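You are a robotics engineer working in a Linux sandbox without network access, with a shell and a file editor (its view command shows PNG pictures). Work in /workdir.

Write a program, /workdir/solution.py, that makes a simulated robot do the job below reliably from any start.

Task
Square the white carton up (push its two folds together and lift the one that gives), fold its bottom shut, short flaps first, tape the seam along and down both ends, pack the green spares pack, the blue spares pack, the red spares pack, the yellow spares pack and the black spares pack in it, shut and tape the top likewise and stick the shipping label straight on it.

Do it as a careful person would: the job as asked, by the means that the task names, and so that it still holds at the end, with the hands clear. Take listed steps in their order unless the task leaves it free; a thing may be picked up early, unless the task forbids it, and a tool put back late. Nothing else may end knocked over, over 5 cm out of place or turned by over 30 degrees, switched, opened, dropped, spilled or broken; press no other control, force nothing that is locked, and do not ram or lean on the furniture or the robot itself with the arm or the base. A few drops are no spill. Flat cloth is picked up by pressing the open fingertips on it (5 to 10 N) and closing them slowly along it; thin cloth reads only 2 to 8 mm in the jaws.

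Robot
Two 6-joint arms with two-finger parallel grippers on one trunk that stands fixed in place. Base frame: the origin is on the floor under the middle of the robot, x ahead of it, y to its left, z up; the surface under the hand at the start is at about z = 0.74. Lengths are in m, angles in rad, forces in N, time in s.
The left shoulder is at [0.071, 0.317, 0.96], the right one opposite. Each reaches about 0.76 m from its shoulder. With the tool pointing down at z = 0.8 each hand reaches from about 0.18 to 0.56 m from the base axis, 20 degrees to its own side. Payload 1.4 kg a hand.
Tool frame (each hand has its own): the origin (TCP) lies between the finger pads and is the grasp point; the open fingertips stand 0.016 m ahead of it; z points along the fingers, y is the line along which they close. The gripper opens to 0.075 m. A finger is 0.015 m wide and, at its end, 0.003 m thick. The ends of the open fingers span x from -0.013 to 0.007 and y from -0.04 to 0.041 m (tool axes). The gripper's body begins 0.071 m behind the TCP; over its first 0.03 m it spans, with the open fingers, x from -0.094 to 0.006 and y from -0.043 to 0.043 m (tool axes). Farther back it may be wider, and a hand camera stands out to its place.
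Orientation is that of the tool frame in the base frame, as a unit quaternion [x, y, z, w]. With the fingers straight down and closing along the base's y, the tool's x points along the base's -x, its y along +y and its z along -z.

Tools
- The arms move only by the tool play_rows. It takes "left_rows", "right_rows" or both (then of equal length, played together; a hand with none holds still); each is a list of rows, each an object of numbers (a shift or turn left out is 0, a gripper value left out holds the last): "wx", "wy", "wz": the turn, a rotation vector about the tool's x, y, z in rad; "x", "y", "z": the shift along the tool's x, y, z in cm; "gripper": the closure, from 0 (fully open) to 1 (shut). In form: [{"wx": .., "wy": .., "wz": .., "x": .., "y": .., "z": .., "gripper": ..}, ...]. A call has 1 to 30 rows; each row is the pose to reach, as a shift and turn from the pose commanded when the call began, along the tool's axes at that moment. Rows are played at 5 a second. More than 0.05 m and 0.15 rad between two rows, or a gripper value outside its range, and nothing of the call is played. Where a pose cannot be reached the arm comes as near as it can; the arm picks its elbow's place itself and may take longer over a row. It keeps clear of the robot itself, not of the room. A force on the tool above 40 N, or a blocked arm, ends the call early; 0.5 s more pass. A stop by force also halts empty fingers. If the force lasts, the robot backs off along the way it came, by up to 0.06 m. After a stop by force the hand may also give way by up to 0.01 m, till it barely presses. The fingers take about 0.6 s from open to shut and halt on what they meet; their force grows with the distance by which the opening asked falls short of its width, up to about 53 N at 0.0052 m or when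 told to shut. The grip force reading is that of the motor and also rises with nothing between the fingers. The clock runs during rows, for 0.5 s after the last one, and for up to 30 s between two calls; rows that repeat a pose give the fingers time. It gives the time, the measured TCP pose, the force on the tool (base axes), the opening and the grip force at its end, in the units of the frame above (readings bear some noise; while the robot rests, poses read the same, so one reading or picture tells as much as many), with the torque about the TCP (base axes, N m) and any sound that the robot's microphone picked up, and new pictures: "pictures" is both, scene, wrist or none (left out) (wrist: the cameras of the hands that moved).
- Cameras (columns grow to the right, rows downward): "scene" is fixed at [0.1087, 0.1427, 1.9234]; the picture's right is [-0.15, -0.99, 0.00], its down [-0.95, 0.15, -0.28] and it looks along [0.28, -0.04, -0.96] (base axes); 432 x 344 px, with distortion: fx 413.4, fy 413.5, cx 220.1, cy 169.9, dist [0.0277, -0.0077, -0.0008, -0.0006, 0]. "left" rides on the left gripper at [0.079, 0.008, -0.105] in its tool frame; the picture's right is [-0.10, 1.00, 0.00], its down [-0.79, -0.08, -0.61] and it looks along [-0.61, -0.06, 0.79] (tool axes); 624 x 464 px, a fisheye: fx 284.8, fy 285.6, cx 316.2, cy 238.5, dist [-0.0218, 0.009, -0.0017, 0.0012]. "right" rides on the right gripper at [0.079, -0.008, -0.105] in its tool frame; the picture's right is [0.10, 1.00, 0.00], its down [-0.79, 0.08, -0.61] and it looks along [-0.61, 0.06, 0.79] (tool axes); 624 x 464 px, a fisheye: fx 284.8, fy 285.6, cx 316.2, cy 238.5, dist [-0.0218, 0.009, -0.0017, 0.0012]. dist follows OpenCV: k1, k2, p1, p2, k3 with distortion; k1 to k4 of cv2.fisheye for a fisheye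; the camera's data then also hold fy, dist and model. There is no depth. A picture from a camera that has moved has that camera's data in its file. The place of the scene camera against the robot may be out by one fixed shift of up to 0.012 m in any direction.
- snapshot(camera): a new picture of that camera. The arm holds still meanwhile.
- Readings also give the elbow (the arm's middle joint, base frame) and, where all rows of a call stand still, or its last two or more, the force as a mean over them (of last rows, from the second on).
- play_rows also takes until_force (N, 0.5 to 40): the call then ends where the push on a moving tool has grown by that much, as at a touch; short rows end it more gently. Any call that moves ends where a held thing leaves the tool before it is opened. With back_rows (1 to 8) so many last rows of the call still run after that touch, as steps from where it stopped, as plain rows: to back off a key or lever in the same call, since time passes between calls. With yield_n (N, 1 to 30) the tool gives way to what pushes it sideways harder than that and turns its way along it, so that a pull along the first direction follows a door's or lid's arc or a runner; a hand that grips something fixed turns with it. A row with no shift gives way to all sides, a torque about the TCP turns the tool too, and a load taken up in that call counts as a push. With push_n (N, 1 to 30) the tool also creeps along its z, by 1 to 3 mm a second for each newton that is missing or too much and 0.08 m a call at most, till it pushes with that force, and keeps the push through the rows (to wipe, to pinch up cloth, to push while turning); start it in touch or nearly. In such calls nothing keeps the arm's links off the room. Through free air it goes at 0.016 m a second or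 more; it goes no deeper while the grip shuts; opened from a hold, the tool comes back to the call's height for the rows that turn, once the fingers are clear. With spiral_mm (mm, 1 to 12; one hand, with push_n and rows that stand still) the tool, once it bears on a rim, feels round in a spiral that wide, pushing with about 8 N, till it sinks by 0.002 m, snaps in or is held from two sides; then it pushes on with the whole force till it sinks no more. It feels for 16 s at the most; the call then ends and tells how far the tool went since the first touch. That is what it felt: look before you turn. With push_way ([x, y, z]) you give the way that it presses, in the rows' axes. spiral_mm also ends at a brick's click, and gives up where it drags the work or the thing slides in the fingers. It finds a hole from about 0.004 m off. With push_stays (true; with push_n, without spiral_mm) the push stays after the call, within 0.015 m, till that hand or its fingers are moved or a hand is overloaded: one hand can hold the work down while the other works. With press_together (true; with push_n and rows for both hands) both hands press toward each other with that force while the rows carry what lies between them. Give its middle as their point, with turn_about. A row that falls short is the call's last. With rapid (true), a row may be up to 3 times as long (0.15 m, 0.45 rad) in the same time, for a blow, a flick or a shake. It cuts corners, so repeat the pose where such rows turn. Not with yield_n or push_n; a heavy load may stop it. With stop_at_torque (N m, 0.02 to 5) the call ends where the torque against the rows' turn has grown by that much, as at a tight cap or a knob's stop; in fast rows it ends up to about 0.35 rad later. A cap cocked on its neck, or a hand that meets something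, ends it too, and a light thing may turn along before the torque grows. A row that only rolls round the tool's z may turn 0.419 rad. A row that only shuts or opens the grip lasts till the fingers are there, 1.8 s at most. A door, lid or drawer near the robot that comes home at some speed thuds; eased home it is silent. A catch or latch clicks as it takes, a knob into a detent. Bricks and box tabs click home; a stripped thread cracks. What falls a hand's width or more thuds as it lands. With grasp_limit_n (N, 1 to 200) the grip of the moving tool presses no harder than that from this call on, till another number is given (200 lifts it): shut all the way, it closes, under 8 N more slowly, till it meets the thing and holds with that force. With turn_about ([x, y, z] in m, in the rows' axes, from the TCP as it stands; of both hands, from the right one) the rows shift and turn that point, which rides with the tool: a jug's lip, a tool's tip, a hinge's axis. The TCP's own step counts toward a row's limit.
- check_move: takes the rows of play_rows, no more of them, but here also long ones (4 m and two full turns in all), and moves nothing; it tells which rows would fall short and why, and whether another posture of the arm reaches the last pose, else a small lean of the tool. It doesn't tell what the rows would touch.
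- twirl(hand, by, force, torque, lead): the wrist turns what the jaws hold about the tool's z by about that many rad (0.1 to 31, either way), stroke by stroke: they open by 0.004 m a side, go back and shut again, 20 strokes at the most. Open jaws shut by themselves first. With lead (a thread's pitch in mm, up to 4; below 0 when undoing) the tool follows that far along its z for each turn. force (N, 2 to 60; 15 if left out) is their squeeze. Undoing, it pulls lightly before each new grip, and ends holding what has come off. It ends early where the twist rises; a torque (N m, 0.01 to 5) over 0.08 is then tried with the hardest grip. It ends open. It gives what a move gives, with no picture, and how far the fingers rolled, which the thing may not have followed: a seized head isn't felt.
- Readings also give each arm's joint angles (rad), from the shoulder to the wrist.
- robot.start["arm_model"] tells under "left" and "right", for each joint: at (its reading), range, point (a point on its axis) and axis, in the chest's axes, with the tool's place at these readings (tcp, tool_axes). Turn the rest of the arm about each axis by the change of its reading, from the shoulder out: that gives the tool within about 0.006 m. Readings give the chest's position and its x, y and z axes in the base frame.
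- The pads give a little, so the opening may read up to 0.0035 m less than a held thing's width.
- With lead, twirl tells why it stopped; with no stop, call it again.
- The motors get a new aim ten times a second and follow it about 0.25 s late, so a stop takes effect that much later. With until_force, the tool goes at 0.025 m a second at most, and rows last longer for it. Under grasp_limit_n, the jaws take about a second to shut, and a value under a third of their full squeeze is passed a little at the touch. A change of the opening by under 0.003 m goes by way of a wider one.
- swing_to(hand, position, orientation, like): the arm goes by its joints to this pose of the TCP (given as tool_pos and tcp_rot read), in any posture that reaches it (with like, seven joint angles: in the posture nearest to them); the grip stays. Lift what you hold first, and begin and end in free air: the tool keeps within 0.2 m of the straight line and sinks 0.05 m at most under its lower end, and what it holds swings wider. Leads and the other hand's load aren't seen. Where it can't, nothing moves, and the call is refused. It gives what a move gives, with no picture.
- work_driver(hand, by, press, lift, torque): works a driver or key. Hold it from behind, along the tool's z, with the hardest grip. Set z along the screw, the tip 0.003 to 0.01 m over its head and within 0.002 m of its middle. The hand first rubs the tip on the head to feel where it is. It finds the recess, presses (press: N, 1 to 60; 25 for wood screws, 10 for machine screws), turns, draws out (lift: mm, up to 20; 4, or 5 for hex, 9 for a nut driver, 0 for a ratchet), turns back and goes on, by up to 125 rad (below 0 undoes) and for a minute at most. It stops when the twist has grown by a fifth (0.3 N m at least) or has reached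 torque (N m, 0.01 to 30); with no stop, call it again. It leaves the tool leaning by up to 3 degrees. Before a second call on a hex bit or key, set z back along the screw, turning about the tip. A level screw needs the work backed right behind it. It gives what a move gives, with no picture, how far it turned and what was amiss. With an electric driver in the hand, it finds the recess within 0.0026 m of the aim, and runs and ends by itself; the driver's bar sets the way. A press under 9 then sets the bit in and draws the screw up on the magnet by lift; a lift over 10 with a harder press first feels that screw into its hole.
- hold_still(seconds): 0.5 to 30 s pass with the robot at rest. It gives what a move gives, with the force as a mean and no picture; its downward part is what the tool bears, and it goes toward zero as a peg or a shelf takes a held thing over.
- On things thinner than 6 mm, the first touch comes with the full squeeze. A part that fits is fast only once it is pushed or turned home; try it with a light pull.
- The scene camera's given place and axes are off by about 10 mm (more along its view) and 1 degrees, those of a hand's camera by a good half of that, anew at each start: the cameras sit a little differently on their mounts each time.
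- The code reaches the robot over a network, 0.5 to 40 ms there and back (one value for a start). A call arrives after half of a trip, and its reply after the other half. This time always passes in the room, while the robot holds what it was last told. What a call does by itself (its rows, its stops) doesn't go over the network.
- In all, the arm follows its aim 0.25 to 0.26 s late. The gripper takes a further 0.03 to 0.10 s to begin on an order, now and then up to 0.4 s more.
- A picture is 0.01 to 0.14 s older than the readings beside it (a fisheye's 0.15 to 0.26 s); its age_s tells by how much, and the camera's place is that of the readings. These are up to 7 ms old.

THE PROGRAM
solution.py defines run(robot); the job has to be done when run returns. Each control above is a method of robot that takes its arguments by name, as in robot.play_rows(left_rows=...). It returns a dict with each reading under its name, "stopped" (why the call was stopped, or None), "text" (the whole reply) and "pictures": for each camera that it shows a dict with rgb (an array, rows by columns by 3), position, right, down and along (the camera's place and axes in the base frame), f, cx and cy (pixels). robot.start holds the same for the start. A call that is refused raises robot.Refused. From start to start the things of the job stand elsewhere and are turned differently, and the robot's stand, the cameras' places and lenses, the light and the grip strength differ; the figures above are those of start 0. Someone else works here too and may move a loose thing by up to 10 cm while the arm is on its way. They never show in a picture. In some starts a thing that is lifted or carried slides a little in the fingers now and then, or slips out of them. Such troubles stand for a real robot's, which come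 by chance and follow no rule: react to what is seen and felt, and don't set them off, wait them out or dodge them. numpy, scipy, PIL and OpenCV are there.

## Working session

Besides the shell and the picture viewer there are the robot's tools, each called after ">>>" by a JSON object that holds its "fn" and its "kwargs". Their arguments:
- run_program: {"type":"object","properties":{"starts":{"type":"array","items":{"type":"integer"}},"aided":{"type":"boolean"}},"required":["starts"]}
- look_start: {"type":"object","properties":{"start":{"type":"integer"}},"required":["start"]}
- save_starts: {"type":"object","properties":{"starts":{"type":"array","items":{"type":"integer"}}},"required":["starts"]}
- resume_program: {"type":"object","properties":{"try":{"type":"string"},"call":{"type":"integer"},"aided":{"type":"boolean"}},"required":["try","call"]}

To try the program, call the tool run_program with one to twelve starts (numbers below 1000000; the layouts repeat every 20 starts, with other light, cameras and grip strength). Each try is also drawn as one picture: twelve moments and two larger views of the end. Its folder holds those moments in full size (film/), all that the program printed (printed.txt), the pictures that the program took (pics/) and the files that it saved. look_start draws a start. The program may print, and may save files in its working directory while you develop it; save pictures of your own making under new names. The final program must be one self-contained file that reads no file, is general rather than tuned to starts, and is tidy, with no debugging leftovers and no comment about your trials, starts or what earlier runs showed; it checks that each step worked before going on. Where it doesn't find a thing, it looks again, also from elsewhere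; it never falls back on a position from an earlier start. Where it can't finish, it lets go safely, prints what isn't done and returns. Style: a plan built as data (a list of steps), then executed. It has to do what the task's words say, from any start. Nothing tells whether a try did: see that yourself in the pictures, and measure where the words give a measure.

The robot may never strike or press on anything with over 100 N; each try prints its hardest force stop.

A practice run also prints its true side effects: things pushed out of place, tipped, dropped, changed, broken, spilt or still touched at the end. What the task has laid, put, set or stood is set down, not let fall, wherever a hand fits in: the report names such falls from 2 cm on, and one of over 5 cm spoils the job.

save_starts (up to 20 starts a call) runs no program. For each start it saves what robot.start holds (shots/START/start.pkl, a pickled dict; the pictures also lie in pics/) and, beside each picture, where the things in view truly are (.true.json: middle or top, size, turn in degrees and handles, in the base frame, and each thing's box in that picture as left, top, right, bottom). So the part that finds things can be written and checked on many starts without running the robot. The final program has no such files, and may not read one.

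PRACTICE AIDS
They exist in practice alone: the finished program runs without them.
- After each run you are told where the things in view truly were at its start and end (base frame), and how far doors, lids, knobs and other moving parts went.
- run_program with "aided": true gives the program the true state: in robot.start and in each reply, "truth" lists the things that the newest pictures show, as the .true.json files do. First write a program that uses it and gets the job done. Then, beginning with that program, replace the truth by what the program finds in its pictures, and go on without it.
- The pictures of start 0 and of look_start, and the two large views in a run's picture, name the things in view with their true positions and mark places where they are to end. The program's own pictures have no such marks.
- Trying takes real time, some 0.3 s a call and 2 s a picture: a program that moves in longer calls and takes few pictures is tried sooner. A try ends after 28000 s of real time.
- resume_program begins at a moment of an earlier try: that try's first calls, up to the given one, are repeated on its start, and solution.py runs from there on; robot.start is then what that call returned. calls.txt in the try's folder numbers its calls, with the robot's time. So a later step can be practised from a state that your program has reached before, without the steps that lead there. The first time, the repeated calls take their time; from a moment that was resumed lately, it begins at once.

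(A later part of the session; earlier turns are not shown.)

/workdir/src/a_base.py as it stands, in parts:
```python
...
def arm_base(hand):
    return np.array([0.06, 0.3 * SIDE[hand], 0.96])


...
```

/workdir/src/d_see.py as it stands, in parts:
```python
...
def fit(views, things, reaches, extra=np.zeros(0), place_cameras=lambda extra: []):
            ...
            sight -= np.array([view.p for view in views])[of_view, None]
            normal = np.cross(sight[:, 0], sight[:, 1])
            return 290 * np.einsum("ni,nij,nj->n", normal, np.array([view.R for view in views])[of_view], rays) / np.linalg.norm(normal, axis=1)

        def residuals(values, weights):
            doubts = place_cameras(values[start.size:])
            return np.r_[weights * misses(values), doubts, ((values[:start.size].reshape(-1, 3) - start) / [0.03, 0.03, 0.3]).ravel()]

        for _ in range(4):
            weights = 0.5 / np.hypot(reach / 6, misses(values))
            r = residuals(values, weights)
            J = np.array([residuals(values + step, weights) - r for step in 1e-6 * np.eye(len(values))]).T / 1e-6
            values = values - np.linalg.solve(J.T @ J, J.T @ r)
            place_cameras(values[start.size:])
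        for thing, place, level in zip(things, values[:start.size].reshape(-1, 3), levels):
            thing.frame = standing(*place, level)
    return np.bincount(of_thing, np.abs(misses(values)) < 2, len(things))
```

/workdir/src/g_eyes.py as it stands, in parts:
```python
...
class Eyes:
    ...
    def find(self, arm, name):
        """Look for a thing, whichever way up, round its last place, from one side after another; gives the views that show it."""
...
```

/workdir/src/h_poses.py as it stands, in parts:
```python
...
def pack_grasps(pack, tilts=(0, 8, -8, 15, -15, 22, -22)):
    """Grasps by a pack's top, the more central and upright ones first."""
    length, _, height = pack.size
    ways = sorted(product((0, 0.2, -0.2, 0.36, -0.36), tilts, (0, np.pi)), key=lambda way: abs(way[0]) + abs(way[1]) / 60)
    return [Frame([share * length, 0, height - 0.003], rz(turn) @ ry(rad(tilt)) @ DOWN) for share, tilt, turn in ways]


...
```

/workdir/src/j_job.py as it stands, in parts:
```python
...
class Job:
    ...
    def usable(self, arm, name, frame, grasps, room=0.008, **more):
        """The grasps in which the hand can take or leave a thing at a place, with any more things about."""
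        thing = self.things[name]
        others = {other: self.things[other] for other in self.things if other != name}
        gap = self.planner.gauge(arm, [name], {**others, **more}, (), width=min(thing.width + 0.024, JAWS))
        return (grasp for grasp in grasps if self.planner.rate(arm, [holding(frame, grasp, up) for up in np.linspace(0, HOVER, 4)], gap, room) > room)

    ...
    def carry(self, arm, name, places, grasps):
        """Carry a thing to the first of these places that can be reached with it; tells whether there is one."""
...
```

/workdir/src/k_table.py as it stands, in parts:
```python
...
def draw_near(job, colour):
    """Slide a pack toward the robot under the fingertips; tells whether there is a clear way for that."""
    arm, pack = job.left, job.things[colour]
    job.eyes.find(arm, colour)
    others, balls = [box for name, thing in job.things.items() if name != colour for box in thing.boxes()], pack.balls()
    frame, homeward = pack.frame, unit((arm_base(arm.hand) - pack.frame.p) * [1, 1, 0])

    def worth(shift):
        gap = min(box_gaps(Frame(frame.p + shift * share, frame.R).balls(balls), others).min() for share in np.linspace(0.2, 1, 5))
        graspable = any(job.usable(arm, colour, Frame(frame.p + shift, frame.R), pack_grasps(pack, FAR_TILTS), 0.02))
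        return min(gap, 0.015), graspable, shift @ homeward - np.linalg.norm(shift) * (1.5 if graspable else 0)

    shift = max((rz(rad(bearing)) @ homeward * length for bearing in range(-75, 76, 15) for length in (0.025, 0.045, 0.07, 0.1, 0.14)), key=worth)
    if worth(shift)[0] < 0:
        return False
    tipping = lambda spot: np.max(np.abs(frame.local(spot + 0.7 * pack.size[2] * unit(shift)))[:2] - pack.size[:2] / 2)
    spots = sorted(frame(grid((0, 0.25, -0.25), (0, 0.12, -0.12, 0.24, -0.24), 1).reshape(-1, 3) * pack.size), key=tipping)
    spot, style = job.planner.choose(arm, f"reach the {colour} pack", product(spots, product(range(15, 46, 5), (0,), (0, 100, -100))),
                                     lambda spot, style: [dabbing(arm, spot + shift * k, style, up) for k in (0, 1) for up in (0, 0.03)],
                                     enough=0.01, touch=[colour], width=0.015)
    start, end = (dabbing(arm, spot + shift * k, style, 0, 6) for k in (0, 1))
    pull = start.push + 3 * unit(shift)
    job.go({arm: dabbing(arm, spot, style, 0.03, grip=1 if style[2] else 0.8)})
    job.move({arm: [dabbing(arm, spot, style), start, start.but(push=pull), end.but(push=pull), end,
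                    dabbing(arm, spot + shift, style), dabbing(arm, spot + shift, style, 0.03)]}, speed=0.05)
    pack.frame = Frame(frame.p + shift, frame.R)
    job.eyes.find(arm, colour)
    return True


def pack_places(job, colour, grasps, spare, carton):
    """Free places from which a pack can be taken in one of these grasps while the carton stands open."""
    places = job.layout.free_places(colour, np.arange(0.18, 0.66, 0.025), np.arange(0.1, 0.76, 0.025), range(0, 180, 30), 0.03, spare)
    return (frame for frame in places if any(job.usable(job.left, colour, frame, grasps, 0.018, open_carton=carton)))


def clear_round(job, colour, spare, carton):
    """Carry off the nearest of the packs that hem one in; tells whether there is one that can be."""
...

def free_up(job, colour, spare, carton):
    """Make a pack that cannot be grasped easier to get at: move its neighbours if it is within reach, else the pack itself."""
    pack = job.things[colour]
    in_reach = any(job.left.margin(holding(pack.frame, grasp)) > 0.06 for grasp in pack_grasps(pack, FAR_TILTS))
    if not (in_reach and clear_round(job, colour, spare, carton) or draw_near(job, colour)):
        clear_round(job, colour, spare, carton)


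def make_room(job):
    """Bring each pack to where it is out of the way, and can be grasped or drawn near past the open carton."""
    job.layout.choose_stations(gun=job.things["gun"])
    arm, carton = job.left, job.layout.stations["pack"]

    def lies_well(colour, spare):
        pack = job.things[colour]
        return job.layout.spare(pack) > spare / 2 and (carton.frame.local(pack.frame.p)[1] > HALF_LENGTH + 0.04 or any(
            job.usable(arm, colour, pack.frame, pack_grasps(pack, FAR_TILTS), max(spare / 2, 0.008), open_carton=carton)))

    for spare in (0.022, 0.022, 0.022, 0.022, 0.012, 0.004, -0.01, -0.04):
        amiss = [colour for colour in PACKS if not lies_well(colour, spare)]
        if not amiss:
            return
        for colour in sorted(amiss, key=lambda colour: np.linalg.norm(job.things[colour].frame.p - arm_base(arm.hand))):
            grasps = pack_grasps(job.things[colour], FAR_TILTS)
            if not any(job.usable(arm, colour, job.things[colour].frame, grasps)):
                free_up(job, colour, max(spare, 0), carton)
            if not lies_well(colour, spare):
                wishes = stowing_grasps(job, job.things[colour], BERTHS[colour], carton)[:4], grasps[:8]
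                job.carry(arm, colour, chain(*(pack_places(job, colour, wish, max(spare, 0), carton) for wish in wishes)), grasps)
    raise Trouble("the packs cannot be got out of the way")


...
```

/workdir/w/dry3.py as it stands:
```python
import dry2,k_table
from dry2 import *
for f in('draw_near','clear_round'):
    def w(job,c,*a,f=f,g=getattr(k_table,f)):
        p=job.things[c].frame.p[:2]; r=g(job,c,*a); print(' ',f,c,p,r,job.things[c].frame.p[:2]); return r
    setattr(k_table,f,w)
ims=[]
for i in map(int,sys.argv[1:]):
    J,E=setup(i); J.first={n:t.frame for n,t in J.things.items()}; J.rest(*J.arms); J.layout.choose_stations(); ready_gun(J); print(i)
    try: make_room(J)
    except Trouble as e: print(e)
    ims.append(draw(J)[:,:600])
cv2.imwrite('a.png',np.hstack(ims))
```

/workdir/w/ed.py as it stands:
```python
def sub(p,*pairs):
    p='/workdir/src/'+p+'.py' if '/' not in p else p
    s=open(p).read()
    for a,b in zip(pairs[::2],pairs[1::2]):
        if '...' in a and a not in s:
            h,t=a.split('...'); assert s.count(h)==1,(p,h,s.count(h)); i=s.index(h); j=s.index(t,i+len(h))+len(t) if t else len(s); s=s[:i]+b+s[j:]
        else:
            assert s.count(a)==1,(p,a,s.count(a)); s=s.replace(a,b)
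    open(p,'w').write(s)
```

View /workdir/w/a.png

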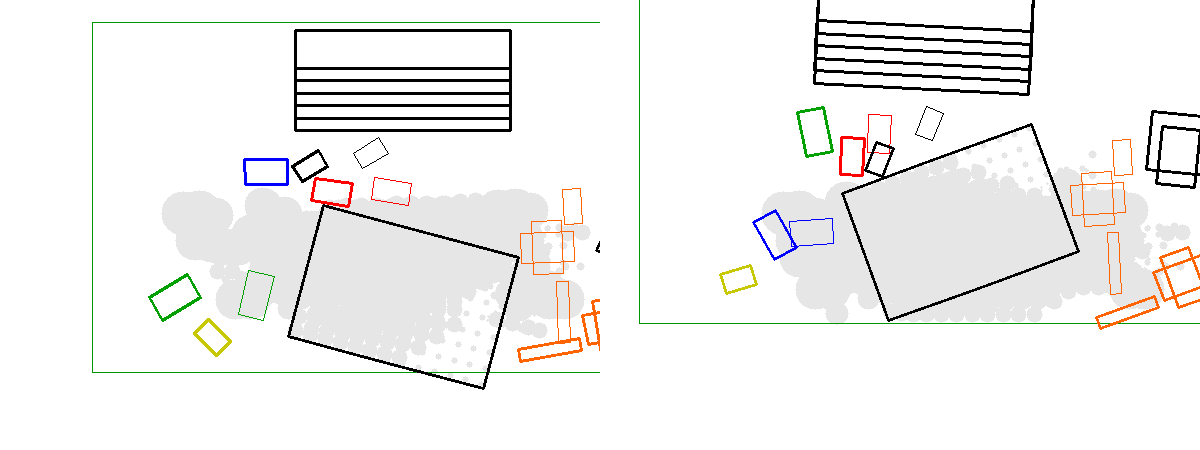

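```bash
cd /workdir/w; cat > e1.py <<'E'
from ed import *
sub('k_table','''def draw_near(job, colour):...    others, balls''','''def drawing_way(job, colour):
    """The best shift by which to slide a pack toward the robot (None if none is clear), and whether it can be grasped there."""
    arm, pack = job.left, job.things[colour]
    others, balls''','''        return min(gap, 0.015), graspable, shift''','''        return min(gap, 0.008), graspable, min(gap, 0.015), shift''',
'''    if worth(shift)[0] < 0:
        return False
''','''    gap, graspable, *_ = worth(shift)
    return (shift, graspable) if gap > 0 else (None, False)


def draw_near(job, colour):
    """Slide a pack toward the robot under the fingertips; tells whether there is a clear way for that."""
    arm, pack = job.left, job.things[colour]
    job.eyes.find(arm, colour)
    frame, shift = pack.frame, drawing_way(job, colour)[0]
    if shift is None:
        return False
''','''def clear_round(...def make_room''','''def free_up(job, colour, spare, carton):
    """Make a pack that cannot be grasped easier to get at, by sliding it or by moving one that is in its way; tells whether that can be done."""
    arm, pack = job.left, job.things[colour]
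    apart, reach = lambda frame: np.linalg.norm(frame.p - pack.frame.p), lambda frame: np.linalg.norm(frame.p - arm_base(arm.hand))
    others = {other: job.things[other].frame for other in set(PACKS) & set(job.things) - {colour}}
    in_way = [other for other, frame in others.items() if apart(frame) < (0.2 if reach(frame) < reach(pack.frame) + 0.02 else 0.1)]
    for other in () if drawing_way(job, colour)[1] else sorted(in_way, key=lambda other: reach(others[other])):
        grasps = pack_grasps(job.things[other], FAR_TILTS)
        places = (frame for frame in pack_places(job, other, grasps[:2], spare, carton) if apart(frame) > 0.21)
        if job.carry(arm, other, places, grasps) if any(job.usable(arm, other, others[other], grasps)) else draw_near(job, other):
            return True
    return draw_near(job, colour)


def make_room''','''            if not any(job.usable(arm, colour, job.things[colour].frame, grasps)):
                free_up(job, colour, max(spare, 0), carton)
''','''            for _ in range(4):
                if any(job.usable(arm, colour, job.things[colour].frame, grasps)) or not free_up(job, colour, max(spare, 0), carton):
                    break
''','for spare in (0.022, 0.022, 0.022, 0.022, 0.012','for spare in (0.022, 0.022, 0.022, 0.012')
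E
python e1.py; sed -i "s/'clear_round'/'free_up'/" dry3.py; python dry3.py 10 16 | uniq | awk '!s[$0]++'
```

```text
10
  draw_near black [0.643 0.059] True [0.582 0.138]
  free_up red [0.567 0.017] True [0.567 0.017]
  draw_near black [0.582 0.138] True [0.517 0.262]
  draw_near red [0.567 0.017] True [0.602 0.152]
  free_up red [0.567 0.017] True [0.602 0.152]
  free_up red [0.602 0.152] True [0.602 0.152]
  draw_near blue [0.606 0.267] True [0.561 0.27 ]
  draw_near red [0.602 0.152] True [0.552 0.239]
  free_up red [0.602 0.152] True [0.552 0.239]
16
  draw_near green [0.686 0.37 ] True [0.547 0.391]
  free_up red [0.682 0.241] True [0.682 0.241]
  draw_near red [0.682 0.241] True [0.64  0.332]
  free_up red [0.682 0.241] True [0.64  0.332]
  free_up red [0.64  0.332] True [0.64  0.332]
  draw_near black [0.703 0.141] True [0.651 0.226]
  free_up black [0.703 0.141] True [0.651 0.226]
  draw_near red [0.64  0.332] True [0.551 0.377]
  free_up black [0.651 0.226] True [0.651 0.226]
  draw_near black [0.651 0.226] True [0.624 0.291]
  free_up black [0.651 0.226] True [0.624 0.291]
  draw_near black [0.624 0.291] True [0.612 0.313]
  free_up black [0.624 0.291] True [0.612 0.313]
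  draw_near black [0.612 0.313] True [0.606 0.288]
  free_up black [0.612 0.313] True [0.606 0.288]
  draw_near black [0.606 0.288] True [0.6   0.313]
  free_up black [0.606 0.288] True [0.6   0.313]
  draw_near black [0.6   0.313] False [0.6   0.313]
  free_up black [0.6   0.313] False [0.6   0.313]
  free_up black [0.6   0.313] True [0.6   0.313]
  draw_near black [0.6   0.313] True [0.56  0.447]
  free_up black [0.6   0.313] True [0.56  0.447]
  draw_near black [0.56  0.447] True [0.527 0.386]
  free_up black [0.56  0.447] True [0.527 0.386]
```

```bash
cd /workdir; ls; ls w | head -80; wc -l src/*.py; cat solution.py | head -20
```

```text
pics
runs
shots
solution.py
src
start0
w
__pycache__
a.png
all.png
anc.py
anc2.py
anc3.py
anc4.py
anc5.py
anc6.py
anc7.py
anc8.py
build.py
c.py
cal.py
cal0.pkl
cal12.pkl
cal19.pkl
cal2.py
cal3.py
cal4.py
cal5.py
cal7.pkl
calb0.pkl
calb12.pkl
calb19.pkl
calb7.pkl
common.py
cv.py
dry.py
dry2.py
dry3.py
e.py
e1.py
e2.py
e3.py
e4.py
e5.py
ed.py
errors.pkl
ex.py
exp_inhand.py
exp_label.py
exp_long.py
exp_meet.py
exp_square.py
exp_turn.py
fitarm.py
fitarm2.py
fitarm3.py
fitarm4.py
fitcases.py
inh.py
ins.py
ins2.py
ins3.py
k.py
k49.py
lay.py
layouts.pkl
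lg.py
m.py
meet.pkl
meet.py
meet2.py
mkfit.py
mklay.py
off.py
ortho.py
pics.py
pics2.py
q.py
rol.py
rol2.py
rooms.py
rp.py
s0.png
sag.py
show.py
slips.py
sol_dev.py
   105 src/a_base.py
    79 src/b_body.py
   203 src/b_rig.py
    29 src/c_cam.py
   181 src/d_see.py
    61 src/dev.py
    70 src/dev2.py
   213 src/e_world.py
   176 src/f_plan.py
   185 src/g_eyes.py
   181 src/h_poses.py
   165 src/i_layout.py
   126 src/j_job.py
   249 src/k_table.py
   326 src/l_carton.py
    63 src/m_label.py
    52 src/n_run.py
  2464 total
import sys; sys.path.insert(0,'/workdir/src')
from dev2 import *
run=runner(attempts=6)
```

```bash
cd /workdir; cat src/k_table.py
```

```text
from j_job import *

# What is looked for at first: by which hand, and between which corners.
SOUGHT = {"sheet": ("left", (0.48, -0.3), (0.9, 0.45)), "feeder": ("right", (0.22, -0.68), (0.82, -0.05)),
          "gun": ("right", (0.12, -0.58), (0.6, 0)), **dict.fromkeys(PACKS, ("left", (0.12, -0.1), (0.85, 0.78))),
          "table": ("right", (0.38, -0.15), (0.73, 0.25))}


def calibrate(job):
    """Find the flat carton, and from many views of it how the arms and their cameras are off."""
    job.things["unseen"] = UNSEEN
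    job.rest(*job.arms)
    for y, swing in ((0.05, 20), (0.15, 0), (-0.05, 40)):
        views = job.eyes.look(job.arms, np.array([0.42, y, TABLE]), 0.42, 55, swing)
        match, frame = max((search([view], FLAT_PATTERN, (0.17, -0.25), (0.62, 0.35), rad(range(-42, 43, 6))) for view in views), key=lambda found: found[0])
        if match > 0.6:
            break
    else:
        raise Trouble("the flat carton is not to be seen")
    carton = Carton(frame.then(-Y * FLAT_MIDDLE))
    for arm in job.arms:
        job.rest(job.rig.other(arm))
        for goal in job.planner.varied_views(arm, frame(Y * 0.04 * arm.side), 7):
            job.go({arm: goal})
            views.append(job.eyes.view(arm))
    if job.eyes.calibrate(views, [carton], WIDE)[0] < 60 * len(views):
        raise Trouble("the views of the flat carton do not agree")
    job.things["carton"], job.first_views = carton, views


def survey(job):
    """Find everything else on the table, and refine the calibration on all of it."""
    makers = {"table": make_table, "sheet": make_sheet, "feeder": make_feeder, "gun": make_gun}
    views, found = list(job.first_views), {}
    for arm, (x, y) in product(job.arms[::-1], ((0.55, 0.3), (0.4, 0.45))):
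        job.rest(job.rig.other(arm))
        views += job.eyes.look([arm], np.array([x, y * arm.side, TABLE]), 0.38, 65)
    for name, (hand, low, high) in SOUGHT.items():
        found[name] = make_pack(name) if name in PACKS else makers[name]()
        targets = list(product((0.7, 0.3), repeat=2))
        while not job.eyes.spot(found[name], views, low, high):
            if not targets:
                raise Trouble(f"the {name} is not to be seen")
            arm = getattr(job, hand)
            job.rest(job.rig.other(arm))
            views += job.eyes.look([arm], np.r_[low + np.subtract(high, low) * targets.pop(), TABLE], 0.38, 60)
    job.things.update(found)
    del job.things["unseen"]
    job.rest(job.left)
    views += job.eyes.find(job.right, "feeder")
    job.eyes.calibrate(views, [thing for thing in job.things.values() if thing.outlines], CLOSE)
    job.gun_home = job.things["gun"].frame
    job.layout.choose_stations()
    job.layout.choose_station("label", {"gun": job.things["gun"]}, [label_knack(job.things["feeder"])])


def ready_gun(job):
    """See that the tape gun lies aside, turned so that it can be taken up for taping."""
    arm, gun = job.right, job.things["gun"]
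    cartons = [Carton(job.layout.stations[name].frame, STATIONS[name][0], shut=90) for name in ("bottom", "top")]
    handy = lambda frame, room: all(any(job.usable(arm, "gun", frame, [TAPING_GRASPS[carton.stance]], room, carton=carton)) for carton in cartons)
    if (job.carton.stance != "flat" or job.layout.spare(gun) > 0) and handy(gun.frame, 0.005):
        return
    for apart, spare in ((0.035, 0.035), (0.025, 0.015), (0.025, 0), (0.02, -0.015), (0.01, 0), (0.01, -0.015), (0.005, -0.03)):
        places = job.layout.free_places("gun", np.arange(0.16, 0.62, 0.015), np.arange(-0.6, -0.1, 0.015), range(-150, 151, 10), apart, spare)
        if job.carry(arm, "gun", (frame for frame in places if handy(frame, 0.012)), CARRY_GRASPS):
            return
    raise Trouble("there is no place to lay the tape gun aside")


def stowing_grasps(job, pack, berth, carton):
    """The grasps in which a pack goes to a berth, the roomiest first."""
    arm, knack, walls = job.left, stow_knack(pack, berth), Carton(carton.frame, "upright")
    walls.hollow = True
    gap = job.planner.gauge(arm, ["carton"], {**job.layout.fixtures(), "carton": walls}, (), **knack.shape)
    rated = [(job.planner.rate(arm, knack.keys(arm, carton, grasp), gap, 0.005), grasp) for grasp, in knack.styles]
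    return [grasp for room, grasp in sorted(rated, key=lambda pair: -min(pair[0], 0.012)) if room > 0.005]


def drawing_way(job, colour):
    """The best shift by which to slide a pack toward the robot (None if none is clear), and whether it can be grasped there."""
    arm, pack = job.left, job.things[colour]
    others, balls = [box for name, thing in job.things.items() if name != colour for box in thing.boxes()], pack.balls()
    frame, homeward = pack.frame, unit((arm_base(arm.hand) - pack.frame.p) * [1, 1, 0])

    def worth(shift):
        gap = min(box_gaps(Frame(frame.p + shift * share, frame.R).balls(balls), others).min() for share in np.linspace(0.2, 1, 5))
        graspable = any(job.usable(arm, colour, Frame(frame.p + shift, frame.R), pack_grasps(pack, FAR_TILTS), 0.02))
        return min(gap, 0.008), graspable, min(gap, 0.015), shift @ homeward - np.linalg.norm(shift) * (1.5 if graspable else 0)

    shift = max((rz(rad(bearing)) @ homeward * length for bearing in range(-75, 76, 15) for length in (0.025, 0.045, 0.07, 0.1, 0.14)), key=worth)
    gap, graspable, *_ = worth(shift)
    return (shift, graspable) if gap > 0 else (None, False)


def draw_near(job, colour):
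    """Slide a pack toward the robot under the fingertips; tells whether there is a clear way for that."""
    arm, pack = job.left, job.things[colour]
    job.eyes.find(arm, colour)
    frame, shift = pack.frame, drawing_way(job, colour)[0]
    if shift is None:
        return False
    tipping = lambda spot: np.max(np.abs(frame.local(spot + 0.7 * pack.size[2] * unit(shift)))[:2] - pack.size[:2] / 2)
    spots = sorted(frame(grid((0, 0.25, -0.25), (0, 0.12, -0.12, 0.24, -0.24), 1).reshape(-1, 3) * pack.size), key=tipping)
    spot, style = job.planner.choose(arm, f"reach the {colour} pack", product(spots, product(range(15, 46, 5), (0,), (0, 100, -100))),
                                     lambda spot, style: [dabbing(arm, spot + shift * k, style, up) for k in (0, 1) for up in (0, 0.03)],
                                     enough=0.01, touch=[colour], width=0.015)
    start, end = (dabbing(arm, spot + shift * k, style, 0, 6) for k in (0, 1))
    pull = start.push + 3 * unit(shift)
    job.go({arm: dabbing(arm, spot, style, 0.03, grip=1 if style[2] else 0.8)})
    job.move({arm: [dabbing(arm, spot, style), start, start.but(push=pull), end.but(push=pull), end,
                    dabbing(arm, spot + shift, style), dabbing(arm, spot + shift, style, 0.03)]}, speed=0.05)
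    pack.frame = Frame(frame.p + shift, frame.R)
    job.eyes.find(arm, colour)
    return True


def pack_places(job, colour, grasps, spare, carton):
    """Free places from which a pack can be taken in one of these grasps while the carton stands open."""
    places = job.layout.free_places(colour, np.arange(0.18, 0.66, 0.025), np.arange(0.1, 0.76, 0.025), range(0, 180, 30), 0.03, spare)
    return (frame for frame in places if any(job.usable(job.left, colour, frame, grasps, 0.018, open_carton=carton)))


def free_up(job, colour, spare, carton):
    """Make a pack that cannot be grasped easier to get at, by sliding it or by moving one that is in its way; tells whether that can be done."""
    arm, pack = job.left, job.things[colour]
    apart, reach = lambda frame: np.linalg.norm(frame.p - pack.frame.p), lambda frame: np.linalg.norm(frame.p - arm_base(arm.hand))
    others = {other: job.things[other].frame for other in set(PACKS) & set(job.things) - {colour}}
    in_way = [other for other, frame in others.items() if apart(frame) < (0.2 if reach(frame) < reach(pack.frame) + 0.02 else 0.1)]
    for other in () if drawing_way(job, colour)[1] else sorted(in_way, key=lambda other: reach(others[other])):
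        grasps = pack_grasps(job.things[other], FAR_TILTS)
        places = (frame for frame in pack_places(job, other, grasps[:2], spare, carton) if apart(frame) > 0.21)
        if job.carry(arm, other, places, grasps) if any(job.usable(arm, other, others[other], grasps)) else draw_near(job, other):
            return True
    return draw_near(job, colour)


def make_room(job):
    """Bring each pack to where it is out of the way, and can be grasped or drawn near past the open carton."""
    job.layout.choose_stations(gun=job.things["gun"])
    arm, carton = job.left, job.layout.stations["pack"]

    def lies_well(colour, spare):
        pack = job.things[colour]
        return job.layout.spare(pack) > spare / 2 and (carton.frame.local(pack.frame.p)[1] > HALF_LENGTH + 0.04 or any(
            job.usable(arm, colour, pack.frame, pack_grasps(pack, FAR_TILTS), max(spare / 2, 0.008), open_carton=carton)))

    for spare in (0.022, 0.022, 0.022, 0.012, 0.004, -0.01, -0.04):
        amiss = [colour for colour in PACKS if not lies_well(colour, spare)]
        if not amiss:
            return
        for colour in sorted(amiss, key=lambda colour: np.linalg.norm(job.things[colour].frame.p - arm_base(arm.hand))):
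            grasps = pack_grasps(job.things[colour], FAR_TILTS)
            for _ in range(4):
                if any(job.usable(arm, colour, job.things[colour].frame, grasps)) or not free_up(job, colour, max(spare, 0), carton):
                    break
            if not lies_well(colour, spare):
                wishes = stowing_grasps(job, job.things[colour], BERTHS[colour], carton)[:4], grasps[:8]
                job.carry(arm, colour, chain(*(pack_places(job, colour, wish, max(spare, 0), carton) for wish in wishes)), grasps)
    raise Trouble("the packs cannot be got out of the way")


def bring_to_hand(job, colour, grasps):
    """Gives one of these grasps in which a pack can be taken, once it or the packs round it have been moved as needed."""
    arm, pack = job.left, job.things[colour]
    for _ in range(8):
        for grasp in job.usable(arm, colour, pack.frame, grasps):
            return grasp
        if not job.carry(arm, colour, pack_places(job, colour, grasps[:4], -1, job.carton), pack_grasps(pack, FAR_TILTS)):
            free_up(job, colour, -1, job.carton)
    raise Trouble(f"the {colour} pack cannot be taken up for packing")


def free_berths(job, colour):
    """Berths for a pack, each on top of whatever lies there: those that bear it and keep it low first, and of these its own."""
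    length, width, height = job.things[colour].size
    rated = []
    for x, y, _, lean in (BERTHS[colour], *SPARE_BERTHS):
        sole = patch(width / 2, length / 2, x, y)
        ground = np.zeros(len(sole))
        for pack in job.stowed.values():
            ground = np.maximum(ground, (np.abs(pack.frame.local(sole)) < pack.size / 2)[:, :2].all(1) * (pack.frame(pack.size)[2] - FLOOR))
        level = ground.max()
        unfit = np.mean(ground > level - 0.005) < 0.55 or job.blocked.count((x, y)) > 1
        rated.append((unfit, max(level + height, 0.056), (x, y, level, lean)))
    return [berth for *_, berth in sorted(rated, key=lambda each: each[:2])]


def is_stowed(job, colour):
    """Look for a pack in the open carton, and note how it lies there."""
    tops = {round(pack.frame(pack.size)[2], 3) for other, pack in job.stowed.items() if other != colour}
    pack = job.eyes.find_inside(job.left, colour, {FLOOR} | tops)
    if pack:
        job.stowed[colour] = pack
        job.things.pop(colour, None)
    return bool(pack)


def stow(job, colour):
    """Set a pack down in the open carton."""
    if colour not in job.things:
        return
    arm, pack = job.left, job.things[colour]
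    job.rest(job.right)
    for other in list(job.stowed) if job.retrying and job.blocked else ():
        is_stowed(job, other)
    for berth in free_berths(job, colour):
        grasps = stowing_grasps(job, pack, berth, job.carton)
        if grasps:
            break
    grasp = bring_to_hand(job, colour, grasps)
    job.take(arm, colour, grasp)
    job.eyes.find_carton([job.right])
    job.rest(job.right)
    above, *down = stowing(job.carton, pack, berth, grasp)
    job.go({arm: above}, speed=0.16)
    try:
        job.move({arm: down}, speed=0.07)
        job.check_grip(arm, colour, pack.width)
        if job.above_goal(arm) > 0.012:
            job.blocked.append(berth[:2])
            raise Trouble(f"the {colour} pack does not go down to its berth")
        job.part_with(arm, Frame(np.add(berth[:3], UP * FLOOR), rz(np.pi / 2)))
        job.stowed[colour], job.blocked = job.things.pop(colour), []
        job.move({arm: arm.goal.but(grip=closure_for(pack.width + 0.008))}, rest=3)
    finally:
        job.move({arm: above}, speed=0.1)


def recover(job):
    """Let go safely, and find whatever has slipped from a hand."""
    job.let_go()
    for name, arm in list(job.fallen.items()):
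        try:
            job.eyes.find(arm, name)
        except Trouble:
            if not (name in PACKS and job.carton.stance == "upright" and is_stowed(job, name)):
                raise
        del job.fallen[name]


def return_gun(job):
    """Lay the tape gun back where it was found."""
    gun = job.things["gun"]
    at_home = lambda: np.linalg.norm(gun.frame([-ROLL, ROLL]) - job.gun_home([-ROLL, ROLL]), axis=1).max() < 0.025
    if not at_home() and job.carry(job.right, "gun", [job.gun_home], CARRY_GRASPS):
        job.eyes.confirm(job.right, "gun")
    if not at_home():
        raise Trouble("the tape gun is not back at its place")
```

```bash
cd /workdir; cat src/a_base.py src/b_body.py src/b_rig.py
```

```text
import re
from contextlib import suppress
from copy import deepcopy
from itertools import chain, product

import numpy as np
import cv2
from scipy.spatial.transform import Rotation as Rot

X, Y, UP = np.eye(3)
TABLE = 0.74
SIDE = {"left": 1.0, "right": -1.0}
UPPER, FORE, FORE_BEND, WRIST, HAND, CRANK = 0.264, 0.2522, 0.2401, 0.074, 0.1663, 0.044
Q_LOW = np.array([-2.5, -1.53, 0.27, -1.53, -1.53, -2.05])
Q_HIGH = np.array([2.5, 2.05, 3.05, 1.53, 1.53, 2.05])
rad = np.radians


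def unit(v):
    v = np.asarray(v, float)
    return v / np.linalg.norm(v)


def rx(a):
    c, s = np.cos(a), np.sin(a)
    return np.array([[1, 0, 0], [0, c, -s], [0, s, c]])


def ry(a):
    c, s = np.cos(a), np.sin(a)
    return np.array([[c, 0, s], [0, 1, 0], [-s, 0, c]])


def rz(a):
    c, s = np.cos(a), np.sin(a)
    return np.array([[c, -s, 0], [s, c, 0], [0, 0, 1]])


def turned(v):
    return cv2.Rodrigues(np.asarray(v, float))[0]


def rotvec(R):
    return Rot.from_matrix(R).as_rotvec()


def wrap(a, period=2 * np.pi):
    return (a + period / 2) % period - period / 2


def axes(z, x=None, y=None):
    """Tool axes from the way the fingers point and a rough x or y."""
    z = unit(z)
    if x is None:
        x = np.cross(y, z)
    x = unit(np.asarray(x, float) - z * np.dot(x, z))
    return np.c_[x, np.cross(z, x), z]


def arm_base(hand):
    return np.array([0.06, 0.3 * SIDE[hand], 0.96])


def arm_points(hand, q):
    """Shoulder, elbow, two wrist points and TCP, and the tool's axes."""
    turn = rz(q[0])
    shoulder = arm_base(hand) + turn[:, 0] * 0.02
    elbow = shoulder + turn @ ry(q[1])[:, 2] * UPPER
    wrist = elbow + turn @ ry(q[1] + q[2] - FORE_BEND)[:, 2] * FORE
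    R = turn @ ry(q[1] + q[2] + q[3])
    knuckle = wrist + R[:, 2] * WRIST
    R = R @ rx(q[4]) @ rz(q[5])
    return np.array([shoulder, elbow, wrist, knuckle, knuckle + R @ [CRANK, 0, HAND]]), R


def joints_for(hand, p, R):
    """Joint angles for a tool pose, and a measure of the reach to spare (below 0: too far)."""
    w = p - R @ [CRANK, 0, HAND] - arm_base(hand)
    yaw = np.arctan2(w[1], w[0])
    M = rz(-yaw) @ R
    pitch = np.arctan2(M[0, 2], M[2, 2]) % (2 * np.pi)
    if pitch > 1.75 * np.pi:
        pitch -= 2 * np.pi
    lean = -np.arcsin(np.clip(M[1, 2], -1, 1))
    roll = np.arctan2(M[1, 0], M[1, 1])
    r = np.hypot(w[0], w[1]) - 0.02 - WRIST * np.sin(pitch)
    h = w[2] - WRIST * np.cos(pitch)
    c = (r * r + h * h - UPPER ** 2 - FORE ** 2) / (2 * UPPER * FORE)
    bend = np.arccos(np.clip(c, -1, 1))
    lift = np.arctan2(r, h) - np.arctan2(FORE * np.sin(bend), UPPER + FORE * np.cos(bend))
    q = np.array([yaw, lift, bend + FORE_BEND, pitch - lift - bend - FORE_BEND, lean, roll])
    return q, 1.2 * (0.985 - c)


def joint_torques(hand, q, point, force):
    """What a force at a point of the tool (tool axes) amounts to at the joints."""
    P, R = arm_points(hand, q)
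    across = rz(q[0])[:, 1]
    lines = [UP, across, across, across, R @ rz(-q[5])[:, 0], R[:, 2]]
    moments = np.cross(P[4] + R @ point - [arm_base(hand), P[0], P[1], P[2], P[3], P[3]], force)
    return np.einsum("ij,ij->i", lines, moments)


DOWN = axes(-UP, [-1, 0, 0])
TIP = np.array([0.0, 0.0, 0.016])
from a_base import *

FINGER = np.array([[0.002, 0.0015, 0.013, 0.003], [-0.005, 0.0015, 0.013, 0.003], [-0.018, 0.002, -0.003, 0.003],
                   [0.003, 0.004, -0.02, 0.004], [-0.033, 0.003, -0.02, 0.004], [0, 0.01, -0.04, 0.006],
                   [-0.055, 0.006, -0.042, 0.006], [0, 0.018, -0.062, 0.008], [-0.045, 0.018, -0.062, 0.008],
                   [-0.089, 0.012, -0.058, 0.008]])
PALM = np.array([[x, y, -0.082, 0.011] for x in (-0.084, -0.004) for y in (-0.033, 0, 0.033)]
                + [[-CRANK, 0, -0.095, 0.03], [-CRANK, 0, -0.125, 0.03], [-CRANK, 0, -HAND, 0.035],
                   [0.01, 0, -0.128, 0.007], [0.045, 0, -0.128, 0.007], [0.087, 0, -0.12, 0.018]])


# Balls that outline the upper arm and the forearm, from the elbow, and the wrist's housing, from the knuckle.
LIMBS = [np.array(balls) / 1000 for balls in (
    [[0, 0, -264, 55], [0, 0, -198, 38], [-2, 0, -132, 37], [0, -12, -56, 40], [-6, 2, -5, 48]],
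    [[-12, -27, -3, 46], [-67, -17, 40, 45], [-60, 12, 90, 42], [-65, 31, 117, 38], [-50, -4, 140, 34], [-59, -1, 175, 45], [-59, -2, 196, 47], [-54, -15, 237, 40]],
    [[-59, 10, -18, 45], [-60, -20, 5, 37]])]


class Frame:
    """A place and axes in the base frame."""

    def __init__(self, p, R=np.eye(3)):
        self.p, self.R = np.array(p, float), R
        self.yaw = np.arctan2(R[1, 0], R[0, 0])

    def __call__(self, points):
        return np.asarray(points, float) @ self.R.T + self.p

    def local(self, points):
        return (np.asarray(points, float) - self.p) @ self.R

    def then(self, p=(0, 0, 0), R=np.eye(3)):
        return Frame(self(p), self.R @ R)

    def toward(self, other, share):
        return Frame(self.p + share * (other.p - self.p), self.R @ turned(share * rotvec(self.R.T @ other.R)))

    def box(self, size, middle=(0, 0, 0), R=np.eye(3)):
        return np.c_[self.R @ R, self(middle), np.asarray(size) / 2]

    def balls(self, balls):
        return np.c_[self(balls[:, :3]), balls[:, 3]]

    def inverse(self):
        return Frame(-self.p @ self.R, self.R.T)


def standing(x, y, yaw, z=TABLE):
    return Frame([x, y, z], rz(yaw))


def hand_balls(width):
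    """Balls (middle and radius, tool axes) that outline a hand opened this wide."""
    finger = FINGER + [0, width / 2, 0, 0]
    return np.r_[finger, finger * [1, -1, 1, 1], PALM]


def arm_balls(hand, q):
    """Balls that outline an arm up to its wrist, and balls for its palm with the room that the robot leaves round it."""
    (_, elbow, _, knuckle, tcp), R = arm_points(hand, q)
    frames = [Frame(joint, rz(q[0]) @ ry(pitch)) for joint, pitch in zip((elbow, elbow, knuckle), np.cumsum(q[1:4]))]
    return np.vstack([frame.balls(balls) for frame, balls in zip(frames, LIMBS)]), Frame(tcp, R).balls(PALM + [0, 0, 0, 0.005])


def box_gaps(balls, boxes):
    """The distance of each ball from the nearest box."""
    boxes = np.asarray(boxes)
    d = np.abs((balls[None, :, :3] - boxes[:, None, :, 3]) @ boxes[:, :, :3]) - boxes[:, None, :, 4]
    return (np.linalg.norm(np.maximum(d, 0), axis=2) + np.minimum(d.max(2), 0)).min(0) - balls[:, 3]


def ball_gaps(balls, others):
    """The distance of each ball from the nearest of the others."""
    return (np.linalg.norm(balls[:, None, :3] - others[:, :3], axis=2) - others[:, 3]).min(1) - balls[:, 3]


BASE = Frame([0, 0, 0])
TRUNK = [BASE.box([0.325, 0.85, 0.06], [0, 0, 0.83]), BASE.box([0.09, 0.09, 1.5], [-0.05, 0, 0.75]), BASE.box([0.2, 0.28, 0.16], [-0.04, 0, 1.45]),
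         *(BASE.box([0.08, 0.08, 0.06], arm_base(hand) - UP * 0.07) for hand in SIDE)]
from a_base import *

STIFFNESS = np.array([250.0, 250.0, 250.0, 12.0, 12.0, 10.0])
STICTION = rad([0.08, 0.2, 0.2, 0.45, 0.55, 0.45])
NOTHING = np.zeros((0, 4))
JAWS = 0.075


def opening(closure):
    return JAWS * (1 - closure)


def closure_for(width):
    return float(np.clip(1 - width / JAWS, 0, 1))


class Trouble(Exception):
    """A step did not come out as it should."""


class Goal:
    """A tool pose, given by where a point of the tool is to be, with the push it gives there and the closure."""

    def __init__(self, spot, R, point=(0, 0, 0), push=(0, 0, 0), grip=None):
        self.spot, self.R, self.grip = np.array(spot, float), R, grip
        self.point, self.push = np.array(point, float), np.array(push, float)
        self.p = self.spot - R @ self.point

    def but(self, shift=(0, 0, 0), **changes):
        return Goal(**{"spot": self.spot + shift, "R": self.R, "point": self.point, "push": self.push, **changes})

    def toward(self, other, share):
        mix = lambda a, b: a + share * (b - a)
        return Goal(mix(self.p + self.R @ other.point, other.spot), self.R @ turned(share * rotvec(self.R.T @ other.R)),
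                    other.point, mix(self.push, other.push), other.grip)


class Arm:
    """One arm: how its readings are off, what it carries and what it was last told."""

    def __init__(self, hand, reply):
        self.hand, self.side = hand, SIDE[hand]
        self.errors = np.zeros(15)
        self.load, self.burden = None, NOTHING
        self.drag = np.zeros(6)
        self.read(reply)
        self.told, self.astray = None, True
        self.aim = self.q
        self.goal = Goal(*self.pose())
        camera, (p, R) = reply["pictures"][hand], self.reading
        self.eye = R.T @ (camera["position"] - p), R.T @ axes(camera["along"], camera["right"])

    def read(self, reply):
        self.reading = np.array(reply[self.hand + "_tool_pos"]), Rot.from_quat(reply[self.hand + "_tcp_rot"]).as_matrix()
        self.q = joints_for(self.hand, *self.reading)[0]
        self.width = reply[self.hand + "_gripper_width"]

    def pose(self, q=None, errors=None):
        """Where the tool truly is at these motor angles."""
        errors = self.errors if errors is None else errors
        P, R = arm_points(self.hand, (self.q if q is None else q) + errors[:6])
        return P[4] + errors[6:9], R

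    def camera(self, q, errors=None):
        errors = self.errors if errors is None else errors
        p, R = self.pose(q, errors)
        return p + R @ (self.eye[0] + errors[9:12]), R @ self.eye[1] @ turned(errors[12:])

    def where(self, point=TIP):
        p, R = self.pose()
        return p + R @ point

    def motors(self, goal):
        """Motor angles for a goal, and their least margin to a limit."""
        q, spare = joints_for(self.hand, goal.p - self.errors[6:9], goal.R)
        q = q - self.errors[:6]
        return q, min(np.min(q - Q_LOW), np.min(Q_HIGH - q), spare)

    def margin(self, goal):
        return self.motors(goal)[1]

    def strain(self, q, goal):
        """How far the joints give under the load and a goal's push."""
        torque = joint_torques(self.hand, q + self.errors[:6], goal.point, goal.push)
        if self.load:
            torque = torque + joint_torques(self.hand, q + self.errors[:6], self.load[1], UP * self.load[0])
        return torque / STIFFNESS

    def order(self, goal):
        """The pose to ask for, so that the soft joints come to rest at the goal."""
        q, margin = self.motors(goal)
        if margin < -0.06:
            raise Trouble(f"the {self.hand} hand does not reach {goal.spot.round(3)}")
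        self.drag = np.clip(self.drag + 3 * (q - self.aim), -STICTION, STICTION)
        self.aim = q
        P, R = arm_points(self.hand, np.clip(q + self.strain(q, goal) + self.drag, Q_LOW - 0.01, Q_HIGH + 0.01))
        return P[4], R


def subdivided(start, steps):
    """These steps (a pose for each arm), with more in between where one is too long for a row."""
    rows = []
    for before, now in zip([start] + steps, steps):
        n = int(1 + max(max(np.linalg.norm(now[arm].p - before[arm].p) / 0.049, np.linalg.norm(rotvec(before[arm].R.T @ now[arm].R)) / 0.147) for arm in now))
        rows += [{arm: before[arm].toward(now[arm], (i + 1) / n) for arm in now} for i in range(n)]
    return rows


class Rig:
    """Both arms, moved by goals in the base frame."""

    def __init__(self, robot):
        self.robot, self.last, self.settled = robot, robot.start, True
        self.left, self.right = self.arms = [Arm(hand, robot.start) for hand in SIDE]

    def other(self, arm):
        return self.right if arm is self.left else self.left

    def note(self, reply):
        """Take in a reply; gives the row at which card merely slid out from between the fingers, which is no trouble."""
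        self.last, self.settled = reply, False
        why = reply["stopped"] or "".join(re.findall(r"the arm would meet [^;]*", reply["text"])[:1])
        for arm in self.arms:
            arm.read(reply)
            arm.astray |= bool(why) or f"{arm.hand} hand out of reach" in reply["text"]
        slip = re.search(r"(\d*) \((\w+) hand\): the held thing left", why)
        if slip and not getattr(self, slip[2]).load:
            return max(int(slip[1] or 1), 1)
        if why:
            for arm in self.arms:
                arm.told, arm.aim, arm.goal = None, arm.q, Goal(*arm.pose())
            raise Trouble("the move was stopped: " + why)

    def regain(self, arms):
        """Rows start from the pose last commanded: where that is not known, command the one last told outright, or else the present one."""
        for arm in self.arms[::-1] * 4:
            if arm.astray and (arm.told or arm in arms):
                poses = [arm.told] * bool(arm.told) + [(arm.reading[0] + UP * 0.002, arm.reading[1])]
                arm.told, arm.astray = arm.reading, False
                for p, R in poses:
                    with suppress(self.robot.Refused):
                        self.note(self.robot.swing_to(hand=arm.hand, position=p.tolist(), orientation=Rot.from_matrix(R).as_quat().tolist()))
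                        arm.told = p, R
                        break

    def between(self, arm, a, b, share, by_joints):
        goal = a.toward(b, share)
        if by_joints and share < 1:
            qa, qb = arm.motors(a)[0], arm.motors(b)[0]
            p, R = arm.pose(qa + share * (qb - qa))
            goal = Goal(p + R @ goal.point, R, goal.point, goal.push, goal.grip)
        return goal

    def move(self, goals, speed=0.15, spin=0.65, by_joints=False, rest=0, **options):
        """Take each arm through its goals, all arms in step."""
        goals = {arm: [arm.goal] + (g if isinstance(g, list) else [g]) for arm, g in goals.items()}
        paths = {arm: [] for arm in goals}
        for k in range(1, max(map(len, goals.values()))):
            legs = {arm: (g[min(k - 1, len(g) - 1)], g[min(k, len(g) - 1)]) for arm, g in goals.items()}
            seconds = 0.2
            for arm, leg in legs.items():
                probe = [self.between(arm, *leg, share, by_joints) for share in np.linspace(0, 1, 7 if by_joints else 2)]
                for a, b in zip(probe, probe[1:]):
                    seconds = max(seconds, (len(probe) - 1) * max(np.linalg.norm(b.p - a.p) / speed, np.linalg.norm(rotvec(a.R.T @ b.R)) / spin))
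            n = int(np.ceil(5 * seconds - 1e-6))
            for arm, leg in legs.items():
                paths[arm] += [self.between(arm, *leg, (i + 1) / n, by_joints) for i in range(n)]
        self.play({arm: path + path[-1:] * rest for arm, path in paths.items()}, **options)

    def play(self, paths, **options):
        """Play goals as rows."""
        self.regain(paths)
        steps = [{arm: Goal(*arm.order(goal), grip=goal.grip) for arm, goal in zip(paths, goals)} for goals in zip(*paths.values())]
        steps = subdivided({arm: Goal(*arm.told) for arm in paths}, steps)
        while steps:
            rows = {arm.hand + "_rows": [] for arm in paths}
            count = 0
            for step in steps[:30]:
                turns = {arm: rotvec(arm.told[1].T @ step[arm].R) for arm in paths}
                if max(map(np.linalg.norm, turns.values())) > 2.6:
                    break
                count += 1
                for arm, goal in step.items():
                    values = [*(100 * arm.told[1].T @ (goal.p - arm.told[0])), *turns[arm]] + [goal.grip] * (goal.grip is not None)
                    rows[arm.hand + "_rows"].append(dict(zip(("x", "y", "z", "wx", "wy", "wz", "gripper"), map(float, values))))
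            count = self.note(self.robot.play_rows(**rows, **options)) or count
            for arm, goal in steps[count - 1].items():
                arm.told = goal.p, goal.R
            self.regain(paths)
            steps = subdivided({arm: Goal(*arm.told) for arm in paths}, steps[count:])
        for arm, path in paths.items():
            arm.goal = path[-1].but()

    def wait(self, seconds):
        self.note(self.robot.hold_still(seconds=seconds))
        self.settled = True

    def settle(self):
        if not self.settled:
            self.wait(0.5)

    def grip(self, closure, *arms, **options):
        self.play({arm: [arm.goal.but(grip=closure)] for arm in arms}, **options)
```

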